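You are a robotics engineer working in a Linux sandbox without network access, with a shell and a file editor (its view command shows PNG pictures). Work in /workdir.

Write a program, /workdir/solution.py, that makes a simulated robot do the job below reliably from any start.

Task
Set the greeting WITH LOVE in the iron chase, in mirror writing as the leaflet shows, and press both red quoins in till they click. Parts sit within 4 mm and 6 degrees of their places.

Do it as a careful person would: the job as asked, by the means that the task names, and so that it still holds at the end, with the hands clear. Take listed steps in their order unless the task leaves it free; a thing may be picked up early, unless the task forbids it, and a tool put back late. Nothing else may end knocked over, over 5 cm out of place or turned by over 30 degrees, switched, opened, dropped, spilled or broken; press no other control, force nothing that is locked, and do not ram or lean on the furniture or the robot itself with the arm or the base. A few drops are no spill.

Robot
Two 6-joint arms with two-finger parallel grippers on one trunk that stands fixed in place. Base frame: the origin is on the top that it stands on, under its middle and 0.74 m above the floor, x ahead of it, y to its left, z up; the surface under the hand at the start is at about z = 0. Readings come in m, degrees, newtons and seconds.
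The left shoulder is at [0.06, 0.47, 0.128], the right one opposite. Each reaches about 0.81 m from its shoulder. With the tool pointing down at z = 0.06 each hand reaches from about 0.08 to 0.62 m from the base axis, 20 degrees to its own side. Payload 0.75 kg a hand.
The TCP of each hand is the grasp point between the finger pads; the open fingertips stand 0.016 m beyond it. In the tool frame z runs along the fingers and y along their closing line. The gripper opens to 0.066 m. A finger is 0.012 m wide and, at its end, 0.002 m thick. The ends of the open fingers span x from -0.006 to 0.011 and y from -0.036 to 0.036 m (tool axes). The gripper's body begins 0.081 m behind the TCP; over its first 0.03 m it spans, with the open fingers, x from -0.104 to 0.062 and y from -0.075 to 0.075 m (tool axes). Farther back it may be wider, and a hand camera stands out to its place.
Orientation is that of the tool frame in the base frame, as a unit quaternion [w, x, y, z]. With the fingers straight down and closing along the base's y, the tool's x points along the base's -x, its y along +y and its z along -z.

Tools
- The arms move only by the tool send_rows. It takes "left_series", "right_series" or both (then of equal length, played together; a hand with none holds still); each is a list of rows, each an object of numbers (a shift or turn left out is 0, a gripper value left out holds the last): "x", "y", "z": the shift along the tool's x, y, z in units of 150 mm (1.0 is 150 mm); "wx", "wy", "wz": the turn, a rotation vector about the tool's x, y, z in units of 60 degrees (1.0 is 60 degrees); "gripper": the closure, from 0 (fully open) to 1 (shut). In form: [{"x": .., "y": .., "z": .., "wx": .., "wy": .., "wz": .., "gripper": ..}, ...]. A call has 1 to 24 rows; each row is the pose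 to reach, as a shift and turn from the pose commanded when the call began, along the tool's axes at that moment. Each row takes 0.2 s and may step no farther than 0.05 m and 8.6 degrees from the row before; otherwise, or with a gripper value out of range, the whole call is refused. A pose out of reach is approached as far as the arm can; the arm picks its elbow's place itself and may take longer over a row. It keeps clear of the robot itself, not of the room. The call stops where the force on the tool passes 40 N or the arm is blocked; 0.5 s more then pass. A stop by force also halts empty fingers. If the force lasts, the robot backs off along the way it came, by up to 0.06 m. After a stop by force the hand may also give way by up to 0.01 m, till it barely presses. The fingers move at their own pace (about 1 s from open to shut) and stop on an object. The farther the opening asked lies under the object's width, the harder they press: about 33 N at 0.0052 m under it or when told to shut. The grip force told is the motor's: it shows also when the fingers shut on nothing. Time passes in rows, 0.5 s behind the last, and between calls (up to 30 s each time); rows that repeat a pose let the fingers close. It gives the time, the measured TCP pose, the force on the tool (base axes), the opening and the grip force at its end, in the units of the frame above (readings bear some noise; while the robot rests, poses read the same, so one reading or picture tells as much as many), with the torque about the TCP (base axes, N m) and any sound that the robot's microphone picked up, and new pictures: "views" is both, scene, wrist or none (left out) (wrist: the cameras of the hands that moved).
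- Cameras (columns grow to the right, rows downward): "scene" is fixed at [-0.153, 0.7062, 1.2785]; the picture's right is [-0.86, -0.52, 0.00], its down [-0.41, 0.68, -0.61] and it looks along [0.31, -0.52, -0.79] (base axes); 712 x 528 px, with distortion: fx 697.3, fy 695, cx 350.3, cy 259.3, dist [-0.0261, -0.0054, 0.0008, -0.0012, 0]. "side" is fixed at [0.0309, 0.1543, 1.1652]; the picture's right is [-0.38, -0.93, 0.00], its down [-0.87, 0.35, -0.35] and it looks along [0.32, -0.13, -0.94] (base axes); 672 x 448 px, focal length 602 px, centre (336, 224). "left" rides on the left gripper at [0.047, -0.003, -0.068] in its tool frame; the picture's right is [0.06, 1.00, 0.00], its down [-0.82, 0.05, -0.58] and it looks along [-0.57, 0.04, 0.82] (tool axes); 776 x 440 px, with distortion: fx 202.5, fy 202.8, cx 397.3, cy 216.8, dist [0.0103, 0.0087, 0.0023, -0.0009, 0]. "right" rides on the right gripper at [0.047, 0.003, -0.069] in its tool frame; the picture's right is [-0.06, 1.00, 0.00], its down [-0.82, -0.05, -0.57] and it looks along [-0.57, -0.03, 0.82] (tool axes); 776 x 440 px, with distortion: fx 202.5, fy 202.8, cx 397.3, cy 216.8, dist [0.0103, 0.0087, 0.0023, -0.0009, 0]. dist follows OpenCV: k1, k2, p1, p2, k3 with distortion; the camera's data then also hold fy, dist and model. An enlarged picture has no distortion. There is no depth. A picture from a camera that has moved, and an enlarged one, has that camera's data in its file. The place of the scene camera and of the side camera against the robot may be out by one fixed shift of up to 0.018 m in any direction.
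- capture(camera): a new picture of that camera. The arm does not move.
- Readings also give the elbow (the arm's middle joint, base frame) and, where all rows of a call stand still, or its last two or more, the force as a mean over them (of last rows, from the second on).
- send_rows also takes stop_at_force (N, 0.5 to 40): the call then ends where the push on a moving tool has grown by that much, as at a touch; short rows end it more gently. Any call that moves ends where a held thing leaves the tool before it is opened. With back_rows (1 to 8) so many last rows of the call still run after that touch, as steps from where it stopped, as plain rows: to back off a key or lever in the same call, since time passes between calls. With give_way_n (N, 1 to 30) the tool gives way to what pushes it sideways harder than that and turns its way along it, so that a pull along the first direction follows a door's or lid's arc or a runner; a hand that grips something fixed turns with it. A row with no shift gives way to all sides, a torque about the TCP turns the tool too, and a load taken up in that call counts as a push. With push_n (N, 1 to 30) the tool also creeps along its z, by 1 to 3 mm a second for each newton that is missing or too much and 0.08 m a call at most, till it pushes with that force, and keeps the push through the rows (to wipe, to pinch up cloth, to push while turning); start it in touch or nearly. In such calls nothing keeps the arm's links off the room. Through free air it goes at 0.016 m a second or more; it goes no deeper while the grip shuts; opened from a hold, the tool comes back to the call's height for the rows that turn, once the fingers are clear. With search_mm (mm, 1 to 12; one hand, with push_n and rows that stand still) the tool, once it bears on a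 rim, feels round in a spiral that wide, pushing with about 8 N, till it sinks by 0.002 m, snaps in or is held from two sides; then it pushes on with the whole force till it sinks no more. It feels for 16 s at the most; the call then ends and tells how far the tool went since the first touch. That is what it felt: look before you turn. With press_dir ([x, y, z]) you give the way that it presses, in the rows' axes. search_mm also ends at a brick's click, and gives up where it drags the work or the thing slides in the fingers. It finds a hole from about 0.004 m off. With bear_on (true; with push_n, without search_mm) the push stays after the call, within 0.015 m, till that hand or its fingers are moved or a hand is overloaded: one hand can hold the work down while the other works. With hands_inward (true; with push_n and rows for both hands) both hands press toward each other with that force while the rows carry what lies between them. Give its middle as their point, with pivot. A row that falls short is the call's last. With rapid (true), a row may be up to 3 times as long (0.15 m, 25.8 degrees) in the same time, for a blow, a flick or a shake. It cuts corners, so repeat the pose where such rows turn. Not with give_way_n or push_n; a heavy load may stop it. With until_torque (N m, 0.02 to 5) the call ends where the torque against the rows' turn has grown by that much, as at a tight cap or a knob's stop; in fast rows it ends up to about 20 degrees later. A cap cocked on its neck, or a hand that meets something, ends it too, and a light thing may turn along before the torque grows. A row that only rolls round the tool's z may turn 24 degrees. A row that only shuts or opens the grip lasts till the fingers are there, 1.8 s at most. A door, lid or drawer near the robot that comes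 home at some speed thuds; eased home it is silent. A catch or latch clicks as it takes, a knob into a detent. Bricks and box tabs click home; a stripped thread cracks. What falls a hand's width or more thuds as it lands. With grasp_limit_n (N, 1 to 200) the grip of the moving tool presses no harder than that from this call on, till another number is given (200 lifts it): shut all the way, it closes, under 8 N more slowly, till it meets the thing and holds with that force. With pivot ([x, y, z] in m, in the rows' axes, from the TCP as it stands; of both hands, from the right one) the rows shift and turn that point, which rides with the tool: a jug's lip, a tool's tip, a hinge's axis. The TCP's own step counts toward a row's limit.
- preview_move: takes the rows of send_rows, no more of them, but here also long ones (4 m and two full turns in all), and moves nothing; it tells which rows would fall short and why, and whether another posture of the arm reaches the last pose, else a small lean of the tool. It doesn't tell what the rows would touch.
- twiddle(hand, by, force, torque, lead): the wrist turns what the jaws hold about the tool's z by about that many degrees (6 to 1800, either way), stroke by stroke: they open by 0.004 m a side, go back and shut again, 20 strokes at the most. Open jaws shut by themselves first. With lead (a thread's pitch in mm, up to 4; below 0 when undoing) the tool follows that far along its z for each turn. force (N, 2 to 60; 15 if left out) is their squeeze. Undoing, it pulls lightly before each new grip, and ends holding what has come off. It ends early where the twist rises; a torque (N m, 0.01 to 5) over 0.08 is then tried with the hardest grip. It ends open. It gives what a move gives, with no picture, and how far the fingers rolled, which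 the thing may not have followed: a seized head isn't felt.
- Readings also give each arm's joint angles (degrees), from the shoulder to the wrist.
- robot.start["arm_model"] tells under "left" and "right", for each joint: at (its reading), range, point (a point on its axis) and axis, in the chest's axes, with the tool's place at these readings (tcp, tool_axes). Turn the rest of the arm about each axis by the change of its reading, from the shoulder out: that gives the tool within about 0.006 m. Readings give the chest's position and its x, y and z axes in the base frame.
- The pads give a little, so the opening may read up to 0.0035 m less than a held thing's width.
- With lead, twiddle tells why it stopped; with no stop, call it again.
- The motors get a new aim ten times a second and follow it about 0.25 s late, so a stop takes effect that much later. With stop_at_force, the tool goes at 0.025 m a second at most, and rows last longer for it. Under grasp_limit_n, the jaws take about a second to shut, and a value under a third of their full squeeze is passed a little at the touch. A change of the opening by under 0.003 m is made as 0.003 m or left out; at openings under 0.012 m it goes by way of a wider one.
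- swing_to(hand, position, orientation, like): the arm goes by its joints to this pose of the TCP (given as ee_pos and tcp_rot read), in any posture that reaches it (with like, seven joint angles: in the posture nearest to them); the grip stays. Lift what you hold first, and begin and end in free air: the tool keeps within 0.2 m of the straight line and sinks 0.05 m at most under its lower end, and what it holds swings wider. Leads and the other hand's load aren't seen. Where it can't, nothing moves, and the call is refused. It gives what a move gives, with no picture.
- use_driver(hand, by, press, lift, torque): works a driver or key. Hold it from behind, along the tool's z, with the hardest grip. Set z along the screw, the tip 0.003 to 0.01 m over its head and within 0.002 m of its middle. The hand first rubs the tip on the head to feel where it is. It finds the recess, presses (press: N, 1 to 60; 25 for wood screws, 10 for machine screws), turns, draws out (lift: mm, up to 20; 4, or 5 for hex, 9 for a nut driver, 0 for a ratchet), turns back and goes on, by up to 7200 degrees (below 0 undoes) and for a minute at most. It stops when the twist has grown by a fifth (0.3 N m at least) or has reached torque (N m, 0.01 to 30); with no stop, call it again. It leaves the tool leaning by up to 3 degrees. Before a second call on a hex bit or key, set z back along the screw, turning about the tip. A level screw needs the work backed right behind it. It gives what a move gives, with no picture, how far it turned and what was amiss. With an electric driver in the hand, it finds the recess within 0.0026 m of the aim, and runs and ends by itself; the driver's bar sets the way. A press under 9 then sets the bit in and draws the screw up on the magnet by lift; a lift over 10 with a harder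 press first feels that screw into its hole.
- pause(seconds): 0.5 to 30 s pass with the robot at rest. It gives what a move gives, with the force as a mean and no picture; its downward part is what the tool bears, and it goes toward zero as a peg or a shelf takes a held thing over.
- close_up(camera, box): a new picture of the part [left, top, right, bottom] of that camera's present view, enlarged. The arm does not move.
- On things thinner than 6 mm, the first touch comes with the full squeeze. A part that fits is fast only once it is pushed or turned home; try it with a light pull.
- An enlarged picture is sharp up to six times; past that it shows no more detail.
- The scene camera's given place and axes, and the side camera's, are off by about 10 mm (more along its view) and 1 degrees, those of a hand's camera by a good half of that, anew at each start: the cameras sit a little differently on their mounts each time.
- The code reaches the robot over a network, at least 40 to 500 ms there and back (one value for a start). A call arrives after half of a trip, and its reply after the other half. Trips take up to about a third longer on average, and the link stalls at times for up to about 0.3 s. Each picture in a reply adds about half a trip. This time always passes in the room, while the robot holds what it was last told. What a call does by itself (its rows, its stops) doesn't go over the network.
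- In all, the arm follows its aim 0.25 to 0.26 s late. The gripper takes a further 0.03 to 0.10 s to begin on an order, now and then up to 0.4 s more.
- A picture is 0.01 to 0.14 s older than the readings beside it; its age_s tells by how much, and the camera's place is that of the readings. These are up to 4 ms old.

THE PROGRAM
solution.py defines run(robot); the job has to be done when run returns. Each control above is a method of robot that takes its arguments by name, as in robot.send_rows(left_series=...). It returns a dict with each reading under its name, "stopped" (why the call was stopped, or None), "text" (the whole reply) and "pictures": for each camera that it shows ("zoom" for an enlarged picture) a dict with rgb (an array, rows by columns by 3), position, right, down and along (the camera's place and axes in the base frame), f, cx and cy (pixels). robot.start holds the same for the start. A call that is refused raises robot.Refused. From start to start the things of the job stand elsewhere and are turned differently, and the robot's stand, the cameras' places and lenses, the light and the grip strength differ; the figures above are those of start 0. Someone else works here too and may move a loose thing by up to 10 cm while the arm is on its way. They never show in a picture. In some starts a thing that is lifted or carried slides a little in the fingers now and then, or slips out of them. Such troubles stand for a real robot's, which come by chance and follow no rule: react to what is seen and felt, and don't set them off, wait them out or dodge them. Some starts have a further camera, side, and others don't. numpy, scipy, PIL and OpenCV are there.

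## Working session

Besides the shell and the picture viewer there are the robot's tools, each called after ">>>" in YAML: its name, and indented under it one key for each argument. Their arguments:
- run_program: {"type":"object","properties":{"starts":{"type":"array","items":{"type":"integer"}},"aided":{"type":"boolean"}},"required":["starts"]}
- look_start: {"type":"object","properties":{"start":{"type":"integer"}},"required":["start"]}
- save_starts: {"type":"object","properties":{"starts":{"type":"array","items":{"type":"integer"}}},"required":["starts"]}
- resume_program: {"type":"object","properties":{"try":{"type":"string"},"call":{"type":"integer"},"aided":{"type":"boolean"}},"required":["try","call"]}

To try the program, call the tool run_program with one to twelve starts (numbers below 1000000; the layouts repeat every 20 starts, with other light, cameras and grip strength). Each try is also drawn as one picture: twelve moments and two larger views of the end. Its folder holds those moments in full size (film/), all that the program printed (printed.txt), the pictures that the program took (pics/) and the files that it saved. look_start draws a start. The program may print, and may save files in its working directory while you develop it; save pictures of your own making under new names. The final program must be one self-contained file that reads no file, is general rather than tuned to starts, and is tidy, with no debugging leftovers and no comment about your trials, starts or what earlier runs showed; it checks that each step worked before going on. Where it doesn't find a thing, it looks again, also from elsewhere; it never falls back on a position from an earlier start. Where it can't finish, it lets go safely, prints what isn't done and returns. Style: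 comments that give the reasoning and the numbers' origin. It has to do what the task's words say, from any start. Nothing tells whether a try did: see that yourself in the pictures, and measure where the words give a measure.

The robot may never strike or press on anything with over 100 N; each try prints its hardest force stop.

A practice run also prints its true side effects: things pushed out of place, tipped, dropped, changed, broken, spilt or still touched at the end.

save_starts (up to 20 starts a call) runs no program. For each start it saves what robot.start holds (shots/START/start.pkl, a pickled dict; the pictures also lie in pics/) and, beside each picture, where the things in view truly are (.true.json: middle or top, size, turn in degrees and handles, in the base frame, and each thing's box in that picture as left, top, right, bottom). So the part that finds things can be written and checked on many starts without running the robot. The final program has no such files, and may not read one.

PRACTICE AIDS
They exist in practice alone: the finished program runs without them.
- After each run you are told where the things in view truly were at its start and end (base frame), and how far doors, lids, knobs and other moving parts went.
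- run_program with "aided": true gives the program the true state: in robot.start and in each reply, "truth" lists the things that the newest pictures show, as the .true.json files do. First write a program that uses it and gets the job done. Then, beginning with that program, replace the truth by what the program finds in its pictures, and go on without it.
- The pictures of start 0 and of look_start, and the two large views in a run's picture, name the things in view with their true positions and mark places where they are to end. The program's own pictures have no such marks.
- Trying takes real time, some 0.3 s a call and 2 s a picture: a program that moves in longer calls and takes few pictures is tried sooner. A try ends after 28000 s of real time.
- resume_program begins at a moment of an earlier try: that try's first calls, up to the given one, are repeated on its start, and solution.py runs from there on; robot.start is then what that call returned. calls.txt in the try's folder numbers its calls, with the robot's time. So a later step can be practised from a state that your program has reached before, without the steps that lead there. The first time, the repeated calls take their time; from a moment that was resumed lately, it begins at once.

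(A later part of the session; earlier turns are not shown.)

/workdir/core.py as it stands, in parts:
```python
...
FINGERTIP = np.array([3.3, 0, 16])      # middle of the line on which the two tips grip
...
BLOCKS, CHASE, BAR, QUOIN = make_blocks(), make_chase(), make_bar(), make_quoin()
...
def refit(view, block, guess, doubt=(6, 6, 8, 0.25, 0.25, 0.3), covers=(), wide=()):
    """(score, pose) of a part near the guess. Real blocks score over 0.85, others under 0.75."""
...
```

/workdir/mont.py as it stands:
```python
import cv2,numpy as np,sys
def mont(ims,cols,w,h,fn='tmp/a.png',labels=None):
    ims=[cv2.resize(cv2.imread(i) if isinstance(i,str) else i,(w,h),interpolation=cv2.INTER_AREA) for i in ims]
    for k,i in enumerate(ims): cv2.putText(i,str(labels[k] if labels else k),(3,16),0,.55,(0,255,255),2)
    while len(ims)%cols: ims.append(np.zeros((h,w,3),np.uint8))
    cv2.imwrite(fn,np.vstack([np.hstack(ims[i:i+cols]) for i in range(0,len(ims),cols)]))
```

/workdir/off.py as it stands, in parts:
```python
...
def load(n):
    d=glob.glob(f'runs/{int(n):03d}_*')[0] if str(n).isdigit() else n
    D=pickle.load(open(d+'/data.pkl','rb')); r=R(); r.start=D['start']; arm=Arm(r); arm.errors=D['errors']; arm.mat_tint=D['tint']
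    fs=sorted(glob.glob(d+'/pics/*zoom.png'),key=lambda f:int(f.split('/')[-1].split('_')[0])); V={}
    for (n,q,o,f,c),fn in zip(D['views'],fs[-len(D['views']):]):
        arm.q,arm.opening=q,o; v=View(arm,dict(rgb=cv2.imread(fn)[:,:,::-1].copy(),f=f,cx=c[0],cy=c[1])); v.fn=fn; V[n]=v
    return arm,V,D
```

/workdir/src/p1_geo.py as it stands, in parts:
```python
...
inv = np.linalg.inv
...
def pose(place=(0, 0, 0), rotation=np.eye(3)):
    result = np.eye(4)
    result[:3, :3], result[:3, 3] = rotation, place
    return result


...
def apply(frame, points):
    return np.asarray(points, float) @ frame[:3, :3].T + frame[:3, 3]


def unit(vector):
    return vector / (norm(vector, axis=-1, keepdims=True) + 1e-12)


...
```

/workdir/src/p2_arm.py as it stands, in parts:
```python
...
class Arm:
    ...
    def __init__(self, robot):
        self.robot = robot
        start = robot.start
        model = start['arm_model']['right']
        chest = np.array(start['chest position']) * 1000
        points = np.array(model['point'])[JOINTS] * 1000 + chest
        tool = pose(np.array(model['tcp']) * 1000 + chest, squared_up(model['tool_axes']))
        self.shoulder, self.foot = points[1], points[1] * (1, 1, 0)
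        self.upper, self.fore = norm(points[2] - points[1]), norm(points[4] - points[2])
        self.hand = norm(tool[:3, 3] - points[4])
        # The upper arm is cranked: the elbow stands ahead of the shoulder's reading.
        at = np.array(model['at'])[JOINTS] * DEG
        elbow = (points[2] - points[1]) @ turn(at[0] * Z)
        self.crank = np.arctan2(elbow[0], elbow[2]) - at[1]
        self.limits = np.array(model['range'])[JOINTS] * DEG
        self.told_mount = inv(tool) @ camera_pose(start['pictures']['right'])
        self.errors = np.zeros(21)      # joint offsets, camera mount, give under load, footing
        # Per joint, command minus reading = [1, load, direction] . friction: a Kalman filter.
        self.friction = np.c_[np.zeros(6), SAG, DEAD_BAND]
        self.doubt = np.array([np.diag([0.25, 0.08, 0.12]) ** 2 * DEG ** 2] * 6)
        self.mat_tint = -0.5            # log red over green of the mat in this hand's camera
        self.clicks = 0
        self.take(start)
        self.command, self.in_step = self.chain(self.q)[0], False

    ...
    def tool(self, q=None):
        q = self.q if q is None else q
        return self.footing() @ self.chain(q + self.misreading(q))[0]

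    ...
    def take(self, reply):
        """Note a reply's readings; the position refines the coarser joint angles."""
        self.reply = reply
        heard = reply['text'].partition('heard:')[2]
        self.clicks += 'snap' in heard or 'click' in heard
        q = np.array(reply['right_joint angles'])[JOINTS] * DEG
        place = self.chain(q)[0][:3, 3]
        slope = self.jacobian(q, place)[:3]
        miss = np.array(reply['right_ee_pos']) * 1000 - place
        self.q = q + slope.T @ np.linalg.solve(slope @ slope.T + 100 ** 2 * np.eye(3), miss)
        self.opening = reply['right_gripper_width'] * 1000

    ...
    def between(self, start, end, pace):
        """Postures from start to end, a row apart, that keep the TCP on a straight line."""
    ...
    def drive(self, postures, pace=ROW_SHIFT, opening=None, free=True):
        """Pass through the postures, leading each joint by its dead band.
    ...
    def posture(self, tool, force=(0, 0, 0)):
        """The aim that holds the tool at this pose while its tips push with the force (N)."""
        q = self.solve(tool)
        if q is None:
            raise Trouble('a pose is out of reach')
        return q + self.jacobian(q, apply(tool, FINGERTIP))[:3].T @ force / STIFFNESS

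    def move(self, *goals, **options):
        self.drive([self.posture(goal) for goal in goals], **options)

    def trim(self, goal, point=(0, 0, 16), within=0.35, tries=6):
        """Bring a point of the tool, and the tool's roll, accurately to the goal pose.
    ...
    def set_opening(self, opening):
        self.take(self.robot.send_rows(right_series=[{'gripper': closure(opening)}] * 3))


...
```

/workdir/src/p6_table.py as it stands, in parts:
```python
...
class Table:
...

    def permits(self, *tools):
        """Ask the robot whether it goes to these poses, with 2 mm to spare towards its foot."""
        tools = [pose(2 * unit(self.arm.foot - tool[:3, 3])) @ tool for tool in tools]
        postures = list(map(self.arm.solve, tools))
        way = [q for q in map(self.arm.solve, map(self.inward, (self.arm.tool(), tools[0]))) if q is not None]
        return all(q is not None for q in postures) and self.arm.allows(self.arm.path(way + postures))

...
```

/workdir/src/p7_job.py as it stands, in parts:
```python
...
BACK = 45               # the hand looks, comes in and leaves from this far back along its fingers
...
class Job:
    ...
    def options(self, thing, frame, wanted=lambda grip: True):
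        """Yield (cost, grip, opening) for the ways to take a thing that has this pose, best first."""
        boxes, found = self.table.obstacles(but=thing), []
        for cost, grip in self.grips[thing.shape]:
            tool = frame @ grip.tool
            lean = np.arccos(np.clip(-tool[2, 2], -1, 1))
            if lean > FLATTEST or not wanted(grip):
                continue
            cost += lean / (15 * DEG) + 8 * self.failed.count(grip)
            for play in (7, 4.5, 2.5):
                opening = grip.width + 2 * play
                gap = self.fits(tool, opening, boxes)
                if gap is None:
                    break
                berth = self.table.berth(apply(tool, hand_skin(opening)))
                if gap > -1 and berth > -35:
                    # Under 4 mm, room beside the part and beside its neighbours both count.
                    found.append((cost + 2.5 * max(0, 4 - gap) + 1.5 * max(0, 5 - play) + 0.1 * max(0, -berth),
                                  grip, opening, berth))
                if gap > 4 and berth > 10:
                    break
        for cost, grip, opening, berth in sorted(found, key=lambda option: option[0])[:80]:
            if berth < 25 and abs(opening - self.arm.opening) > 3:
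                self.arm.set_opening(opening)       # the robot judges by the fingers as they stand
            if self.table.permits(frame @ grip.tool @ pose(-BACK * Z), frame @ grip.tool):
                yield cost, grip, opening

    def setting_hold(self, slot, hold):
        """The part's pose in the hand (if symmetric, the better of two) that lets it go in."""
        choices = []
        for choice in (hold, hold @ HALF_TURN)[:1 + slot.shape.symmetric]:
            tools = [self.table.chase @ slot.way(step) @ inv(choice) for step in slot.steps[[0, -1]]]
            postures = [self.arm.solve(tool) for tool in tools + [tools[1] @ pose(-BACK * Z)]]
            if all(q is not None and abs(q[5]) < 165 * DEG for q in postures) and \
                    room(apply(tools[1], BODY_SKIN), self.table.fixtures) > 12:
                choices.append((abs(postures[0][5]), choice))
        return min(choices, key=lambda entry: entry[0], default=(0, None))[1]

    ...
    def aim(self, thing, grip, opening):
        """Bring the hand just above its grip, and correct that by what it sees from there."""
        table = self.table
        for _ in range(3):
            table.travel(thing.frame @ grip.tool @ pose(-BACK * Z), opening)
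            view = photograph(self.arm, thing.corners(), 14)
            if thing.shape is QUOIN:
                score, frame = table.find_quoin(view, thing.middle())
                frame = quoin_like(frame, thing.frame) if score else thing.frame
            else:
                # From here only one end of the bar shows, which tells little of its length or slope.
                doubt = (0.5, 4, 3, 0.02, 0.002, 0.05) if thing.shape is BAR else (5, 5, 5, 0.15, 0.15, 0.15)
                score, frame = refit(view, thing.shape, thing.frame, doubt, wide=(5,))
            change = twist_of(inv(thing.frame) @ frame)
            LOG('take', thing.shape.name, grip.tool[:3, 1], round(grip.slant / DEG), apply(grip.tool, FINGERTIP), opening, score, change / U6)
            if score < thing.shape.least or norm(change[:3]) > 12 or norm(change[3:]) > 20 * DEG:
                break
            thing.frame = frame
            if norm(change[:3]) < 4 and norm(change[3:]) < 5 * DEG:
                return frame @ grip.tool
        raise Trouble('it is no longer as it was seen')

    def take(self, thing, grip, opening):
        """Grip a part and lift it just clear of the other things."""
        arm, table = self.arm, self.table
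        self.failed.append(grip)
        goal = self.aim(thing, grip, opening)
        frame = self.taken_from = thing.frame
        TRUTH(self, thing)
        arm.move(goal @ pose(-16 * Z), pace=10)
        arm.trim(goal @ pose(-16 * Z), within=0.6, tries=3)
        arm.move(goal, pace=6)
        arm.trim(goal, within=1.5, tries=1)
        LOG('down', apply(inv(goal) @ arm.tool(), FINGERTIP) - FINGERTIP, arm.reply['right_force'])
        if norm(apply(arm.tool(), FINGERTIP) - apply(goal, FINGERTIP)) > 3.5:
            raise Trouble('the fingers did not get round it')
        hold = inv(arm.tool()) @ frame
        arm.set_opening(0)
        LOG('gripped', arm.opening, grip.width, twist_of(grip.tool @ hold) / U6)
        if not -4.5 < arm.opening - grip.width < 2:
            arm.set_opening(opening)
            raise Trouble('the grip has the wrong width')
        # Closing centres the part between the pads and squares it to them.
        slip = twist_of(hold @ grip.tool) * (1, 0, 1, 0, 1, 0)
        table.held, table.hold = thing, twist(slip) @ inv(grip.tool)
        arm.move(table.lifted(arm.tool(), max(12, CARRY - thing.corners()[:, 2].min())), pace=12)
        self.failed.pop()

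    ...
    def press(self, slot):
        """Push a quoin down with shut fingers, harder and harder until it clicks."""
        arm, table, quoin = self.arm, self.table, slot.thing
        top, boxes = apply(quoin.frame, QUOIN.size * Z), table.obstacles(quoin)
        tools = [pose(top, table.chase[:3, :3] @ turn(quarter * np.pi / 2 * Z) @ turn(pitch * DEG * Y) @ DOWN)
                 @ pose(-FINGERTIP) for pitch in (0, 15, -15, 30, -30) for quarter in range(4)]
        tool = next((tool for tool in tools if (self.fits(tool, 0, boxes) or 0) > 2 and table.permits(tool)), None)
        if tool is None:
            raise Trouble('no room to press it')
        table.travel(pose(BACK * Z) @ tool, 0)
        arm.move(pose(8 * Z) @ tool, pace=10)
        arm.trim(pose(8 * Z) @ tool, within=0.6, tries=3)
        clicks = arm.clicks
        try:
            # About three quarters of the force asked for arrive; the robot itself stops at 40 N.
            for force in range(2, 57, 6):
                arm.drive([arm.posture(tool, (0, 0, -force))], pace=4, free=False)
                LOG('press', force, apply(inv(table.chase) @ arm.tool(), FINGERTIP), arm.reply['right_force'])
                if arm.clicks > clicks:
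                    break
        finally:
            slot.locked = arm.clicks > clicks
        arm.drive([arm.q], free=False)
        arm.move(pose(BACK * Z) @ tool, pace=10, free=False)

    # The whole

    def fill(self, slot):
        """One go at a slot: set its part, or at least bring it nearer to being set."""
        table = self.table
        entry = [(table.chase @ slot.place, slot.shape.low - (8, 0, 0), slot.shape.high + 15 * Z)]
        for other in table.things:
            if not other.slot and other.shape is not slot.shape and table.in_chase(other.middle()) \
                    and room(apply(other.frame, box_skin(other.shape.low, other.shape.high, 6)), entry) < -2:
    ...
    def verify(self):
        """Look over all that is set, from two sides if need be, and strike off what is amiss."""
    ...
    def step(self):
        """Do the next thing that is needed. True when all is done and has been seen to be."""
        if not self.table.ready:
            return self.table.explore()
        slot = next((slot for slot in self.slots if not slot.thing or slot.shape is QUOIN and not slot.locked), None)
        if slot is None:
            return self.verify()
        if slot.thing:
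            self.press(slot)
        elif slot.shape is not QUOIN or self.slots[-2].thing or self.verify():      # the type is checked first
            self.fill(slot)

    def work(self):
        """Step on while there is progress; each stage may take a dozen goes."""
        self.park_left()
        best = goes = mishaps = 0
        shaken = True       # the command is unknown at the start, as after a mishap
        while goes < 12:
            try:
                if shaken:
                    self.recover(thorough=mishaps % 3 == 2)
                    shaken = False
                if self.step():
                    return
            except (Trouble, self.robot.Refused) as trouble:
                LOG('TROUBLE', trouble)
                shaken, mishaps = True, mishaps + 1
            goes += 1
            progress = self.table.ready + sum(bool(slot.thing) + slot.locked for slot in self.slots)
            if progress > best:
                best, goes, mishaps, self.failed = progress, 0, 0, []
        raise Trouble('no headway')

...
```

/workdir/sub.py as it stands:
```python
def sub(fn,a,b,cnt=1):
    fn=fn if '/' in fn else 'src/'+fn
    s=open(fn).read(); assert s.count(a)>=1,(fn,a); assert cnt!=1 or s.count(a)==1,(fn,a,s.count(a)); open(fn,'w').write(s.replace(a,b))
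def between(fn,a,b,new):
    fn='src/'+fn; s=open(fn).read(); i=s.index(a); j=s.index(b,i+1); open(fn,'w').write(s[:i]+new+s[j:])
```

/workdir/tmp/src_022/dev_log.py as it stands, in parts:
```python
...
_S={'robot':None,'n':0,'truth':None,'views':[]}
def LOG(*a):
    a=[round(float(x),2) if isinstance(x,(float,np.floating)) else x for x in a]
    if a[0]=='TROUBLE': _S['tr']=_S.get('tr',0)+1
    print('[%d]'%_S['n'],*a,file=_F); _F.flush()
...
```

```bash
cd /workdir && python - <<'EOF'
from sub import *
sub('p2_arm.py',"""        self.clicks += 'snap' in heard or 'click' in heard
""","""        self.clicks += heard.count('snap') + heard.count('click') - heard.count('pop')
""")
sub('p2_arm.py',"        self.clicks = 0\n","        self.clicks = 0                 # catches heard to take, less those heard to let go\n")
between('p6_table.py','    def permits','        postures = list','''    def permits(self, *tools, spare=5):
        """Ask the robot whether it goes to these poses, with some room to spare towards its foot."""
        tools = [pose(spare * unit(self.arm.foot - tool[:3, 3])) @ tool for tool in tools]
''')
between('p7_job.py','                if gap > -1 and berth','    def setting_hold','''                if gap > -1 and berth > -35:
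                    # Under 4 mm, room beside the part and beside its neighbours both count.
                    total = cost + 2.5 * max(0, 4 - gap) + 1.5 * max(0, 5 - play) + 0.1 * max(0, -berth)
                    found += [(total + extra, grip, opening, berth, spare)
                              for extra, spare in ((0, 5), (7, 1.5))[:1 + (berth < 10)]]
                if gap > 4 and berth > 10:
                    break
        for cost, grip, opening, berth, spare in sorted(found, key=lambda option: option[0])[:120]:
            if berth < 25 and abs(opening - self.arm.opening) > 3:
                self.arm.set_opening(opening)       # the robot judges by the fingers as they stand
            if self.table.permits(frame @ grip.tool @ pose(-BACK * Z), frame @ grip.tool, spare=spare):
                yield cost, grip, opening

''')
sub('p7_job.py','arm.trim(goal, within=1.5, tries=1)','arm.trim(goal, within=1.5, tries=3)')
sub('p7_job.py','''                score, frame = refit(view, thing.shape, thing.frame, doubt, wide=(5,))
''','''                score, frame = max((refit(view, thing.shape, thing.frame, doubt, wide=wide) for wide in ((), (5,))),
                                   key=lambda entry: entry[0])
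''')
between('p7_job.py','        clicks = arm.clicks\n','    # The whole','''        clicks, beyond = arm.clicks, 0
        # About three quarters of the force asked for arrive; the robot itself stops at 40 N.
        # The click comes just before it is home, so the push goes on for two steps more.
        for force in range(2, 57, 6):
            arm.drive([arm.posture(tool, (0, 0, -force))], pace=4, free=False)
            LOG('press', force, apply(inv(table.chase) @ arm.tool(), FINGERTIP), arm.reply['right_force'])
            beyond += arm.clicks > clicks
            if beyond > 2 or beyond and force > 40:
                break
        LOG([t for t in _S['truth'] or [] if 'quoin' in t['name']])
        arm.drive([arm.q], free=False)
        arm.move(pose(BACK * Z) @ tool, pace=10, free=False)

''')
between('p7_job.py','        slot = next((slot for slot in self.slots if not slot.thing or','    def work(','''        slot = next((slot for slot in self.slots if not slot.thing or slot.shape is QUOIN and not slot.locked), None)
        if slot is None:
            return self.verify()
        if slot.thing:
            self.press(slot)
        elif slot.shape is not QUOIN or self.slots[-2].thing or self.verify():      # the type is checked first
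            self.fill(slot)

    def progress(self):
        """Count what is done. The quoins are pressed in turn, so the clicks tell which are home."""
        for rank, slot in enumerate(self.slots[-2:]):
            slot.locked = bool(slot.thing) and self.arm.clicks > rank
        return self.table.ready + sum(bool(slot.thing) + slot.locked for slot in self.slots)

''')
sub('p7_job.py','''            progress = self.table.ready + sum(bool(slot.thing) + slot.locked for slot in self.slots)
            if progress > best:
                best, goes, mishaps, self.failed = progress, 0, 0, []''','''            if self.progress() > best:
                best, goes, mishaps, self.failed = self.progress(), 0, 0, []''')
EOF
./build.sh dev_a
```

```text
(no output)
```

>>> run_program:
  starts: [21,23,25,26,28,30]
  aided: true

```text
start 21: the program ran to its end; ended at 1040 s after 819 calls; force stops 0; side effects: none; picture: runs/024_start21/film.png
truly, at the start (base frame, m): iron chase middle [0.35, -0.217, 0.017], turned -90.0 degrees; wooden spacing bar middle [0.485, -0.217, 0.023], turned -90.0 degrees; letter o block middle [0.207, -0.133, 0.021], turned 70.0 degrees; letter t block middle [0.531, -0.216, 0.021], turned -30.0 degrees; heart block middle [0.355, 0.05, 0.021], turned -116.0 degrees; letter w block middle [0.5, 0.019, 0.021], turned 34.0 degrees; letter e block middle [0.289, -0.046, 0.021], turned -170.0 degrees; letter v block middle [0.23, -0.332, 0.021], turned 129.0 degrees; letter h block middle [0.436, -0.364, 0.021], turned -108.0 degrees; letter l block middle [0.208, -0.219, 0.021], turned 65.0 degrees; hexagon block middle [0.57, -0.486, 0.018], turned -69.0 degrees; letter i block middle [0.32, -0.453, 0.021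], turned 80.0 degrees; red spring quoin middle [0.535, -0.146, 0.019], turned -83.0 degrees; red spring quoin middle [0.209, -0.421, 0.019], turned 2.0 degrees; letter f block middle [0.344, -0.377, 0.021], turned -88.0 degrees; brown spacer strip middle [0.455, 0.387, 0.021], turned -90.0 degrees
truly, at the end (base frame, m): iron chase middle [0.35, -0.218, 0.017], turned -90.0 degrees; wooden spacing bar middle [0.35, -0.217, 0.022], turned -90.0 degrees; letter o block middle [0.321, -0.233, 0.028], turned 90.0 degrees; letter t block middle [0.379, -0.234, 0.028], turned -90.0 degrees; heart block middle [0.32, -0.29, 0.028], turned -90.0 degrees; letter w block middle [0.379, -0.285, 0.028], turned -90.0 degrees; letter e block middle [0.32, -0.168, 0.028], turned -90.0 degrees; letter v block middle [0.32, -0.198, 0.028], turned -90.0 degrees; letter h block middle [0.379, -0.204, 0.028], turned -90.0 degrees; letter l block middle [0.32, -0.263, 0.028], turned -90.0 degrees; hexagon block middle [0.379, -0.171, 0.028], turned 90.0 degrees; letter i block middle [0.379, -0.257, 0.028], turned 90.0 degrees; red spring quoin middle [0.321, -0.142, 0.026], turned 90.0 degrees; red spring quoin middle [0.379, -0.142, 0.026], turned 89.0 degrees; green project board middle [0.38, -0.217, 0.009], turned -90.0 degrees; letter f block middle [0.344, -0.377, 0.021], turned -88.0 degrees
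DONE 819 troubles 2

start 23: the program ran to its end; ended at 1475 s after 1060 calls; force stops 0; side effects: none; picture: runs/024_start23/film.png
truly, at the start (base frame, m): iron chase middle [0.327, -0.211, 0.017], turned -89.0 degrees; wooden spacing bar middle [0.462, -0.208, 0.023], turned -89.0 degrees; letter o block middle [0.453, 0.066, 0.021], turned 85.0 degrees; letter t block middle [0.407, -0.363, 0.021], turned -49.0 degrees; heart block middle [0.157, -0.102, 0.017], turned -49.0 degrees; letter w block middle [0.185, -0.014, 0.021], turned 13.0 degrees; letter e block middle [0.477, 0.012, 0.021], turned 155.0 degrees; letter v block middle [0.201, -0.175, 0.021], turned -160.0 degrees; letter h block middle [0.306, -0.486, 0.021], turned 47.0 degrees; letter l block middle [0.233, -0.275, 0.021], turned 151.0 degrees; hexagon block middle [0.505, -0.219, 0.021], turned 4.0 degrees; letter i block middle [0.195, -0.404, 0.021], turned 20.0 degrees; red spring quoin middle [0.268, -0.351, 0.019], turned -103.0 degrees; red spring quoin middle [0.473, -0.481, 0.019], turned -134.0 degrees; brown spacer strip middle [0.455, 0.387, 0.021], turned -90.0 degrees; teal back cover middle [0.35, 0.387, 0.037], turned -90.0 degrees
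truly, at the end (base frame, m): iron chase middle [0.327, -0.212, 0.017], turned -89.0 degrees; wooden spacing bar middle [0.327, -0.211, 0.022], turned -89.0 degrees; letter o block middle [0.298, -0.227, 0.028], turned -89.0 degrees; letter t block middle [0.357, -0.228, 0.028], turned -89.0 degrees; heart block middle [0.299, -0.284, 0.028], turned -89.0 degrees; letter w block middle [0.358, -0.278, 0.028], turned -89.0 degrees; letter e block middle [0.297, -0.163, 0.028], turned -89.0 degrees; letter v block middle [0.297, -0.193, 0.028], turned -89.0 degrees; letter h block middle [0.356, -0.198, 0.028], turned 91.0 degrees; letter l block middle [0.298, -0.257, 0.028], turned -89.0 degrees; hexagon block middle [0.356, -0.165, 0.028], turned -89.0 degrees; letter i block middle [0.357, -0.25, 0.028], turned 91.0 degrees; red spring quoin middle [0.355, -0.135, 0.026], turned -89.0 degrees; red spring quoin middle [0.296, -0.136, 0.026], turned 92.0 degrees; green project board middle [0.357, -0.211, 0.009], turned -89.0 degrees; brown spacer strip middle [0.455, 0.387, 0.021], turned -90.0 degrees
DONE 1060 troubles 8

start 25: the program ran to its end; ended at 1542 s after 926 calls; force stops 0; side effects: none; picture: runs/024_start25/film.png
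truly, at the start (base frame, m): iron chase middle [0.35, -0.217, 0.017], turned -90.0 degrees; wooden spacing bar middle [0.485, -0.217, 0.023], turned -90.0 degrees; letter o block middle [0.231, -0.072, 0.021], turned 79.0 degrees; letter t block middle [0.41, -0.004, 0.021], turned -47.0 degrees; heart block middle [0.292, 0.081, 0.017], turned 80.0 degrees; letter w block middle [0.164, -0.231, 0.012], turned 94.0 degrees; letter e block middle [0.491, -0.003, 0.021], turned 142.0 degrees; letter v block middle [0.178, -0.34, 0.016], turned 127.0 degrees; letter h block middle [0.441, -0.333, 0.021], turned 2.0 degrees; letter l block middle [0.27, -0.383, 0.021], turned -46.0 degrees; hexagon block middle [0.234, -0.161, 0.021], turned -49.0 degrees; letter i block middle [0.44, -0.221, 0.021], turned -169.0 degrees; red spring quoin middle [0.185, -0.409, 0.014], turned -54.0 degrees; red spring quoin middle [0.499, -0.417, 0.019], turned 138.0 degrees; letter k block middle [0.27, 0.018, 0.021], turned -85.0 degrees; brown spacer strip middle [0.305, 0.192, 0.021], turned -90.0 degrees
truly, at the end (base frame, m): iron chase middle [0.35, -0.218, 0.017], turned -90.0 degrees; wooden spacing bar middle [0.35, -0.218, 0.022], turned -90.0 degrees; letter o block middle [0.32, -0.233, 0.028], turned -90.0 degrees; letter t block middle [0.379, -0.234, 0.028], turned -90.0 degrees; heart block middle [0.32, -0.29, 0.028], turned -90.0 degrees; letter w block middle [0.379, -0.285, 0.028], turned -90.0 degrees; letter e block middle [0.32, -0.168, 0.028], turned -90.0 degrees; letter v block middle [0.32, -0.198, 0.028], turned -90.0 degrees; letter h block middle [0.379, -0.204, 0.028], turned 90.0 degrees; letter l block middle [0.32, -0.263, 0.028], turned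 -90.0 degrees; hexagon block middle [0.379, -0.172, 0.028], turned 90.0 degrees; letter i block middle [0.379, -0.257, 0.028], turned -90.0 degrees; red spring quoin middle [0.321, -0.142, 0.026], turned -91.0 degrees; red spring quoin middle [0.379, -0.142, 0.026], turned 90.0 degrees; green project board middle [0.38, -0.217, 0.009], turned -90.0 degrees; letter f block middle [0.344, -0.377, 0.021], turned -88.0 degrees
DONE 926 troubles 1

start 26: the program ran to its end; ended at 871 s after 648 calls; force stops 0; side effects: none; picture: runs/024_start26/film.png
truly, at the start (base frame, m): iron chase middle [0.35, -0.317, 0.017], turned -90.0 degrees; wooden spacing bar middle [0.485, -0.317, 0.023], turned -90.0 degrees; letter o block middle [0.134, -0.219, 0.012], turned -77.0 degrees; letter t block middle [0.312, -0.024, 0.018], turned -58.0 degrees; heart block middle [0.177, -0.106, 0.012], turned -163.0 degrees; letter w block middle [0.359, -0.123, 0.021], turned 131.0 degrees; letter e block middle [0.524, -0.08, 0.021], turned 17.0 degrees; letter v block middle [0.418, -0.502, 0.021], turned 100.0 degrees; letter h block middle [0.189, -0.597, 0.017], turned -74.0 degrees; letter l block middle [0.239, -0.348, 0.021], turned -8.0 degrees; hexagon block middle [0.232, -0.271, 0.021], turned -106.0 degrees; letter i block middle [0.268, -0.524, 0.021], turned 120.0 degrees; red spring quoin middle [0.22, -0.398, 0.019], turned -179.0 degrees; red spring quoin middle [0.536, -0.589, 0.019], turned 25.0 degrees; teal front cover middle [0.428, 0.482, 0.024], turned -90.0 degrees; blue album page middle [0.341, 0.482, 0.023], turned -90.0 degrees
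truly, at the end (base frame, m): iron chase middle [0.35, -0.317, 0.017], turned -90.0 degrees; wooden spacing bar middle [0.35, -0.317, 0.022], turned -90.0 degrees; letter o block middle [0.321, -0.332, 0.028], turned -90.0 degrees; letter t block middle [0.379, -0.334, 0.028], turned -90.0 degrees; heart block middle [0.321, -0.389, 0.028], turned -90.0 degrees; letter w block middle [0.379, -0.384, 0.028], turned -90.0 degrees; letter e block middle [0.321, -0.268, 0.028], turned -90.0 degrees; letter v block middle [0.321, -0.298, 0.028], turned -90.0 degrees; letter h block middle [0.379, -0.304, 0.028], turned 90.0 degrees; letter l block middle [0.321, -0.362, 0.028], turned -90.0 degrees; hexagon block middle [0.379, -0.271, 0.028], turned 90.0 degrees; letter i block middle [0.379, -0.356, 0.028], turned -90.0 degrees; red spring quoin middle [0.321, -0.242, 0.026], turned -91.0 degrees; red spring quoin middle [0.379, -0.242, 0.026], turned 90.0 degrees; teal front cover middle [0.428, 0.482, 0.024], turned -90.0 degrees; green project board middle [0.38, -0.317, 0.009], turned -90.0 degrees
DONE 648 troubles 1

start 28: the program ran to its end; ended at 944 s after 709 calls; force stops 0; side effects: none; picture: runs/024_start28/film.png
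truly, at the start (base frame, m): iron chase middle [0.35, -0.217, 0.017], turned -90.0 degrees; wooden spacing bar middle [0.485, -0.217, 0.023], turned -90.0 degrees; letter o block middle [0.237, -0.173, 0.021], turned 172.0 degrees; letter t block middle [0.256, -0.096, 0.021], turned 93.0 degrees; heart block middle [0.44, -0.178, 0.021], turned -178.0 degrees; letter w block middle [0.433, -0.036, 0.021], turned 134.0 degrees; letter e block middle [0.508, 0.007, 0.021], turned -19.0 degrees; letter v block middle [0.472, -0.4, 0.021], turned 18.0 degrees; letter h block middle [0.236, -0.347, 0.021], turned 99.0 degrees; letter l block middle [0.13, -0.288, 0.012], turned 80.0 degrees; hexagon block middle [0.416, -0.47, 0.021], turned 118.0 degrees; letter i block middle [0.257, -0.498, 0.021], turned 68.0 degrees; red spring quoin middle [0.442, -0.31, 0.019], turned 146.0 degrees; red spring quoin middle [0.528, -0.268, 0.019], turned -86.0 degrees; brown spacer strip middle [0.455, 0.387, 0.021], turned -90.0 degrees; letter f block middle [0.344, -0.377, 0.021], turned -88.0 degrees
truly, at the end (base frame, m): iron chase middle [0.35, -0.218, 0.017], turned -90.0 degrees; wooden spacing bar middle [0.35, -0.218, 0.022], turned -90.0 degrees; letter o block middle [0.32, -0.233, 0.028], turned -90.0 degrees; letter t block middle [0.379, -0.234, 0.028], turned -90.0 degrees; heart block middle [0.32, -0.29, 0.028], turned -90.0 degrees; letter w block middle [0.379, -0.285, 0.028], turned -90.0 degrees; letter e block middle [0.32, -0.168, 0.028], turned -90.0 degrees; letter v block middle [0.32, -0.198, 0.028], turned -90.0 degrees; letter h block middle [0.379, -0.204, 0.028], turned -90.0 degrees; letter l block middle [0.32, -0.263, 0.028], turned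 -90.0 degrees; hexagon block middle [0.379, -0.172, 0.028], turned -90.0 degrees; letter i block middle [0.379, -0.257, 0.028], turned 90.0 degrees; red spring quoin middle [0.321, -0.142, 0.026], turned 90.0 degrees; red spring quoin middle [0.379, -0.142, 0.026], turned -90.0 degrees; green project board middle [0.38, -0.217, 0.009], turned -90.0 degrees; letter f block middle [0.344, -0.377, 0.021], turned -88.0 degrees
DONE 709 troubles 1

start 30: the program ran to its end; ended at 1402 s after 1079 calls; force stops 0; side effects: none; picture: runs/024_start30/film.png
truly, at the start (base frame, m): iron chase middle [0.35, -0.217, 0.017], turned -90.0 degrees; wooden spacing bar middle [0.485, -0.217, 0.023], turned -90.0 degrees; letter o block middle [0.252, -0.377, 0.021], turned 75.0 degrees; letter t block middle [0.345, 0.057, 0.021], turned -36.0 degrees; heart block middle [0.205, -0.137, 0.021], turned 25.0 degrees; letter w block middle [0.333, -0.046, 0.021], turned 10.0 degrees; letter e block middle [0.223, -0.02, 0.021], turned -172.0 degrees; letter v block middle [0.19, -0.294, 0.018], turned 153.0 degrees; letter h block middle [0.26, -0.491, 0.021], turned 118.0 degrees; letter l block middle [0.073, -0.254, 0.012], turned -93.0 degrees; hexagon block middle [0.504, -0.485, 0.021], turned 76.0 degrees; letter i block middle [0.159, -0.382, 0.012], turned -178.0 degrees; red spring quoin middle [0.537, -0.412, 0.019], turned 46.0 degrees; red spring quoin middle [0.441, -0.464, 0.019], turned -1.0 degrees; letter f block middle [0.344, -0.377, 0.021], turned -88.0 degrees; brown spacer strip middle [0.455, 0.387, 0.021], turned -90.0 degrees
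truly, at the end (base frame, m): iron chase middle [0.35, -0.217, 0.017], turned -90.0 degrees; wooden spacing bar middle [0.35, -0.218, 0.022], turned -90.0 degrees; letter o block middle [0.321, -0.233, 0.028], turned 90.0 degrees; letter t block middle [0.379, -0.234, 0.028], turned -90.0 degrees; heart block middle [0.32, -0.29, 0.028], turned -90.0 degrees; letter w block middle [0.38, -0.285, 0.028], turned -90.0 degrees; letter e block middle [0.321, -0.168, 0.028], turned -90.0 degrees; letter v block middle [0.321, -0.198, 0.028], turned -90.0 degrees; letter h block middle [0.379, -0.204, 0.028], turned -90.0 degrees; letter l block middle [0.32, -0.263, 0.028], turned -90.0 degrees; hexagon block middle [0.379, -0.172, 0.028], turned 90.0 degrees; letter i block middle [0.379, -0.257, 0.028], turned -90.0 degrees; red spring quoin middle [0.379, -0.142, 0.026], turned -90.0 degrees; red spring quoin middle [0.321, -0.142, 0.026], turned 91.0 degrees; green project board middle [0.38, -0.217, 0.009], turned -90.0 degrees; letter f block middle [0.344, -0.377, 0.021], turned -88.0 degrees
DONE 1079 troubles 9
```

```bash
cd /workdir && cat > tr.sh <<'EOF'
#!/bin/bash
# troubles with context
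for d in runs/$1_*; do echo "== $d" $(grep -o "heard: [a-z, ]*" $d/log.txt | cut -c8- | tr '\n' '|'); grep -v -E "preview|tour|press |truth|\[\{|\] \[\]|TEXT" $d/log.txt | grep -B${2:-1} -E "TROUBLE|Traceback" | grep -v "^--" | cut -c1-150; done
EOF
./tr.sh 024 1; grep -E "heard|press |\[\{" runs/024_start21/log.txt | cut -c1-420
```

```text
== runs/024_start21 snap|snap|
[131] held 0.53 [-2.39  0.14 -1.47  0.08  0.9   0.11]
[131] TROUBLE it is not seen in the fingers
[748] gripped 32.2 33.0 [-0.14 -0.34 -0.49  0.01  0.03  0.02]
[750] TROUBLE the arm stopped: stopped in row 5 (right hand): the held thing left the tool; the commanded pose is now the measured one
== runs/024_start23 snap|snap|
[356] take O [-0. -1.  0.] 30 [-11.   0.  16.] 48.0 0.79 [ -6.43  -1.18   9.81  -1.04   8.15 -11.04]
[356] TROUBLE a pose is out of reach
[393] take O [1. 0. 0.] 30 [ 0.  0. 16.] 50.0 0.62 [-2.4  -3.12 -1.72  3.88  7.93 -1.71]
[393] TROUBLE it is no longer as it was seen
[473] take O [-1.  0.  0.] 30 [ 0.  0. 16.] 50.0 0.62 [ 2.65  2.92 -2.63 -4.81 -9.12 -3.56]
[473] TROUBLE it is no longer as it was seen
[514] take O [-0. -1.  0.] 45 [ 0.  0. 16.] 48.0 0.66 [ 6.9   4.79  6.75  9.78  4.01 -1.27]
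[514] TROUBLE it is no longer as it was seen
[555] take O [-1.  0.  0.] 30 [ 0. 10. 16.] 50.0 0.65 [ 1.1   1.79 -0.46 -4.15 -6.61  1.84]
[555] TROUBLE it is no longer as it was seen
[618] held 0.72 [-1.51  0.06 -0.7   0.07 -0.05 -0.18]
[618] TROUBLE it is not seen in the fingers
[645] take O [0. 1. 0.] 0 [ 0.  0. 14.] 48.0 -0.98 [-1.62  3.54  3.26  1.21 -1.33  3.33]
[645] TROUBLE it is no longer as it was seen
[918] gripped 32.3 33.0 [-0.13  0.65 -0.26 -0.02 -0.05  0.01]
[920] TROUBLE the arm stopped: stopped in row 7 (right hand): the held thing left the tool; the commanded pose is now the measured one
== runs/024_start25 snap|snap|
[323] inspect heart [301.6   76.89  15.16] False 0.93 22
[404] TROUBLE it is not found
== runs/024_start26 snap|snap|
[294] take heart [0. 1. 0.] 0 [ 0.  0. 14.] 48.0 -0.61 [ 0.21 -1.07 -0.59 -2.64  0.43 -0.36]
[294] TROUBLE it is no longer as it was seen
== runs/024_start28 snap|snap|
[396] take V [0. 1. 0.] 0 [ 0.  0. 14.] 48.0 -0.97 [-3.82  0.01 -0.45  0.16  6.03  1.9 ]
[396] TROUBLE it is no longer as it was seen
== runs/024_start30 snap|snap|pop|snap|
[418] take T [0. 1. 0.] 15 [ 0.    0.   15.04] 48.0 0.96 [-0.1  -1.55  1.84 -3.83  0.43  0.38]
[418] TROUBLE a pose is out of reach
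[430] take T [-0. -1.  0.] 15 [ 0.    0.   15.04] 48.0 0.9 [ 0.26 -1.93  2.02 -3.76  0.08  0.06]
[430] TROUBLE a pose is out of reach
[476] take T [0. 1. 0.] 30 [ 0.  0. 16.] 48.0 0.97 [ 0.05 -0.88  1.75 -3.88 -0.05  0.35]
[476] TROUBLE a pose is out of reach
[488] take T [-0. -1.  0.] 30 [ 0.  0. 16.] 48.0 0.84 [-0.06 -1.87  2.27 -3.93  0.94  0.48]
[488] TROUBLE a pose is out of reach
[501] take T [0. 1. 0.] 15 [-7.5   0.   15.04] 48.0 0.96 [ 0.22 -1.48  1.71 -4.    0.33  0.15]
[501] TROUBLE a pose is out of reach
[545] take T [-0. -1.  0.] 15 [-7.5   0.   15.04] 48.0 0.91 [-0.05 -2.37  2.25 -4.24 -0.03  0.18]
[545] TROUBLE a pose is out of reach
[557] take T [-0. -1.  0.] 15 [ 7.5  -0.   15.04] 48.0 0.9 [-0.16 -1.82  2.12 -3.86  0.4   0.22]
[557] TROUBLE a pose is out of reach
[570] take T [0. 1. 0.] 30 [-7.5  0.  16. ] 48.0 0.97 [ 0.62 -1.29  2.24 -3.89 -0.31  0.25]
[570] TROUBLE a pose is out of reach
[614] take T [-0. -1.  0.] 30 [-7.5  0.  16. ] 48.0 0.84 [-0.48 -1.78  2.21 -3.65  0.68  0.39]
[614] TROUBLE a pose is out of reach
[677] press 2 [-74.91  29.8   27.1 ] [-3.9, -3.3, 0.3]
[678] press 8 [-75.18  29.83  27.04] [-1.0, -1.5, 6.5]
[679] press 14 [-74.88  29.45  27.04] [-3.1, -4.4, 10.6]
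[680]    TEXT send_rows None [0.3815, -0.1469, 0.051] [-0.2, -1.3, 14.8] 0.0 ['heard: snap']
[680] press 20 [-75.12  29.68  26.02] [-0.2, -1.3, 14.8]
[681] press 26 [-75.13  29.69  26.01] [2.2, 3.0, 22.6]
[682] press 32 [-75.16  29.63  26.03] [2.0, 2.3, 27.1]
[682] [{'name': 'red spring quoin', 'centre': [0.535, -0.146, 0.019], 'size': [0.022, 0.033, 0.019], 'yaw': -82.0, 'tilt': 0, 'foot_top_z': [0.009, 0.028]}, {'name': 'red spring quoin', 'centre': [0.379, -0.142, 0.026], 'size': [0.022, 0.033, 0.019], 'yaw': 89.0, 'tilt': 0, 'foot_top_z': [0.016, 0.035]}]
[802] press 2 [-74.63 -30.16  27.09] [-2.0, -2.4, -1.2]
[803] press 8 [-74.31 -30.33  26.99] [0.6, 0.0, 5.1]
[804] press 14 [-74.32 -30.28  26.97] [-0.3, -0.8, 11.0]
[805]    TEXT send_rows None [0.3227, -0.1472, 0.0512] [1.0, 1.1, 13.9] 0.0 ['heard: snap']
[805] press 20 [-74.81 -30.11  25.96] [1.0, 1.1, 13.9]
[806] press 26 [-74.82 -30.12  25.99] [0.8, 0.3, 19.4]
[807] press 32 [-74.72 -30.12  25.92] [3.5, 4.3, 27.8]
[807] [{'name': 'red spring quoin', 'centre': [0.321, -0.142, 0.026], 'size': [0.022, 0.033, 0.019], 'yaw': 90.0, 'tilt': 0, 'foot_top_z': [0.016, 0.035]}, {'name': 'red spring quoin', 'centre': [0.379, -0.142, 0.026], 'size': [0.022, 0.033, 0.019], 'yaw': 89.0, 'tilt': 0, 'foot_top_z': [0.016, 0.035]}]
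```

```bash
cd /workdir && grep -v -E "preview|tour|press |TEXT" runs/024_start23/log.txt | sed -n '/inspect O/,/seated O/p' | cut -c1-170 | head -40; grep -v -E "preview|tour|press |TEXT" runs/024_start25/log.txt | sed -n '/inspect heart/,/seated heart/p' | cut -c1-170 | head -12; cat > t17.py <<'EOF'
from off import *
ims=[];lab=[]
for d,ns in (('runs/024_start21',[131]),('runs/024_start23',[356,393,473,514,618]),('runs/024_start25',[318,323]),('runs/023_start4',[197])):
    arm,V,D=load(d)
    K=sorted(V)
    if '23' in d[-2:]: ns=[max(k for k in K if k<340)]+ns
    if '25' in d[-2:]: ns=[k for k in K if 312<k<324][-2:]+[k for k in K if k>324][:2]
    for n in ns: ims.append(V[n].fn); lab.append(d[-2:]+':%d'%n)
mont(ims,3,520,295,labels=lab)
EOF
python t17.py
```

```text
[351] inspect O [452.09  68.74  18.  ] True 0.92 13
[356] take O [-0. -1.  0.] 30 [-11.   0.  16.] 48.0 0.79 [ -6.43  -1.18   9.81  -1.04   8.15 -11.04]
[356] TROUBLE a pose is out of reach
[365] inspect O [448.05  69.17  27.35] True 0.94 13
[393] take O [1. 0. 0.] 30 [ 0.  0. 16.] 50.0 0.62 [-2.4  -3.12 -1.72  3.88  7.93 -1.71]
[393] TROUBLE it is no longer as it was seen
[429] seated bar 0.94 [ 0.66  1.07  0.95 -0.16  0.09  0.52]
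[429] seated W 0.98 [-0.65  0.85  0.55 -2.01 -1.17 -0.12]
[429] seated I 0.98 [-0.79  0.55  1.08 -1.64 -1.48  0.18]
[429] seated T 0.98 [-0.78  0.69  0.63 -1.61 -0.54  0.01]
[429] seated H 0.98 [-0.75  0.61  0.78 -2.    0.56  0.22]
[429] seated hexagon 0.95 [-0.64  0.21  1.82 -1.69  0.06  0.21]
[429] seated heart 0.0 [ 0.08  0.53  0.62  0.63  0.75 -0.32]
[429] seated L 0.99 [-0.7   0.61  1.49  0.74 -0.18  0.06]
[434] seated heart 0.98 [-0.3   0.27  0.45  0.44  1.59 -0.  ]
[439] inspect O [452.57  69.18  18.93] True 0.93 13
[473] take O [-1.  0.  0.] 30 [ 0.  0. 16.] 50.0 0.62 [ 2.65  2.92 -2.63 -4.81 -9.12 -3.56]
[473] TROUBLE it is no longer as it was seen
[481] inspect O [451.33  70.52  18.77] True 0.94 13
[514] take O [-0. -1.  0.] 45 [ 0.  0. 16.] 48.0 0.66 [ 6.9   4.79  6.75  9.78  4.01 -1.27]
[514] TROUBLE it is no longer as it was seen
[522] inspect O [451.79  71.27  17.82] True 0.93 13
[555] take O [-1.  0.  0.] 30 [ 0. 10. 16.] 50.0 0.65 [ 1.1   1.79 -0.46 -4.15 -6.61  1.84]
[555] TROUBLE it is no longer as it was seen
[591] seated bar 0.94 [ 0.62  0.96  1.1  -0.16  0.09  0.44]
[591] seated W 0.98 [-0.72  0.74  1.07 -2.18 -0.6  -0.11]
[591] seated I 0.98 [-0.77  0.48  1.28 -1.59 -1.16  0.14]
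[591] seated T 0.98 [-0.75  0.69  0.71 -1.9  -0.33  0.11]
[591] seated H 0.98 [-0.7   0.57  1.01 -2.08  0.82  0.27]
[591] seated hexagon 0.95 [-0.57  0.12  2.2  -1.29 -0.4   0.11]
[591] seated heart 0.0 [ 0.31  0.64 -0.09 -0.16  3.1   0.63]
[591] seated L 0.99 [-0.74  0.64  1.9   0.8  -0.27  0.03]
[596] seated heart 0.98 [-0.01  0.21  0.06 -0.03  2.43 -0.27]
[601] inspect O [452.22  69.12  17.39] True 0.93 1
[605] take O [0. 1. 0.] 30 [ 0.  0. 16.] 48.0 0.81 [-0.14  0.05 -0.98  0.01  0.01  2.51]
[605]    truth in chase [-273.78  129.8    12.  ] yaw 174.0 tilt 0 mine [-274.3   128.31   10.48] 169 1 chase [0.327, -0.211, 0.017] -89.0
[610] down [-0.77  0.56 -0.19] [-3.7, -3.4, 0.4]
[611] gripped 32.9 34.0 [-0.57 -0.55 -0.55  0.03  0.   -0.08]
[617] chase [ 0.    0.06  0.57  0.02 -0.01 -0.27]
[618] held 0.72 [-1.51  0.06 -0.7   0.07 -0.05 -0.18]
[281] inspect heart [300.43  77.3   15.1 ] False 0.96 22
[286] inspect heart [300.43  77.3   15.1 ] False 0.96 22
[295] inspect heart [301.02  77.37  15.55] False 0.94 22
[300] inspect heart [301.02  77.37  15.55] False 0.94 22
[318] inspect heart [301.6   76.89  15.16] False 0.93 22
[323] inspect heart [301.6   76.89  15.16] False 0.93 22
[404] TROUBLE it is not found
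[412] inspect quoin [ 318.1  -304.93   34.5 ] False 0.5 90
[417] inspect quoin [ 318.1  -304.93   34.5 ] False 0.5 90
[426] inspect heart [300.67  76.76  15.15] False 0.94 22
[431] inspect heart [300.67  76.76  15.15] True 0.96 22
[436] take heart [0. 1. 0.] 30 [ 0.  0. 16.] 48.0 0.9 [ 0.19  0.61  0.64  0.87 -0.66  0.32]
```

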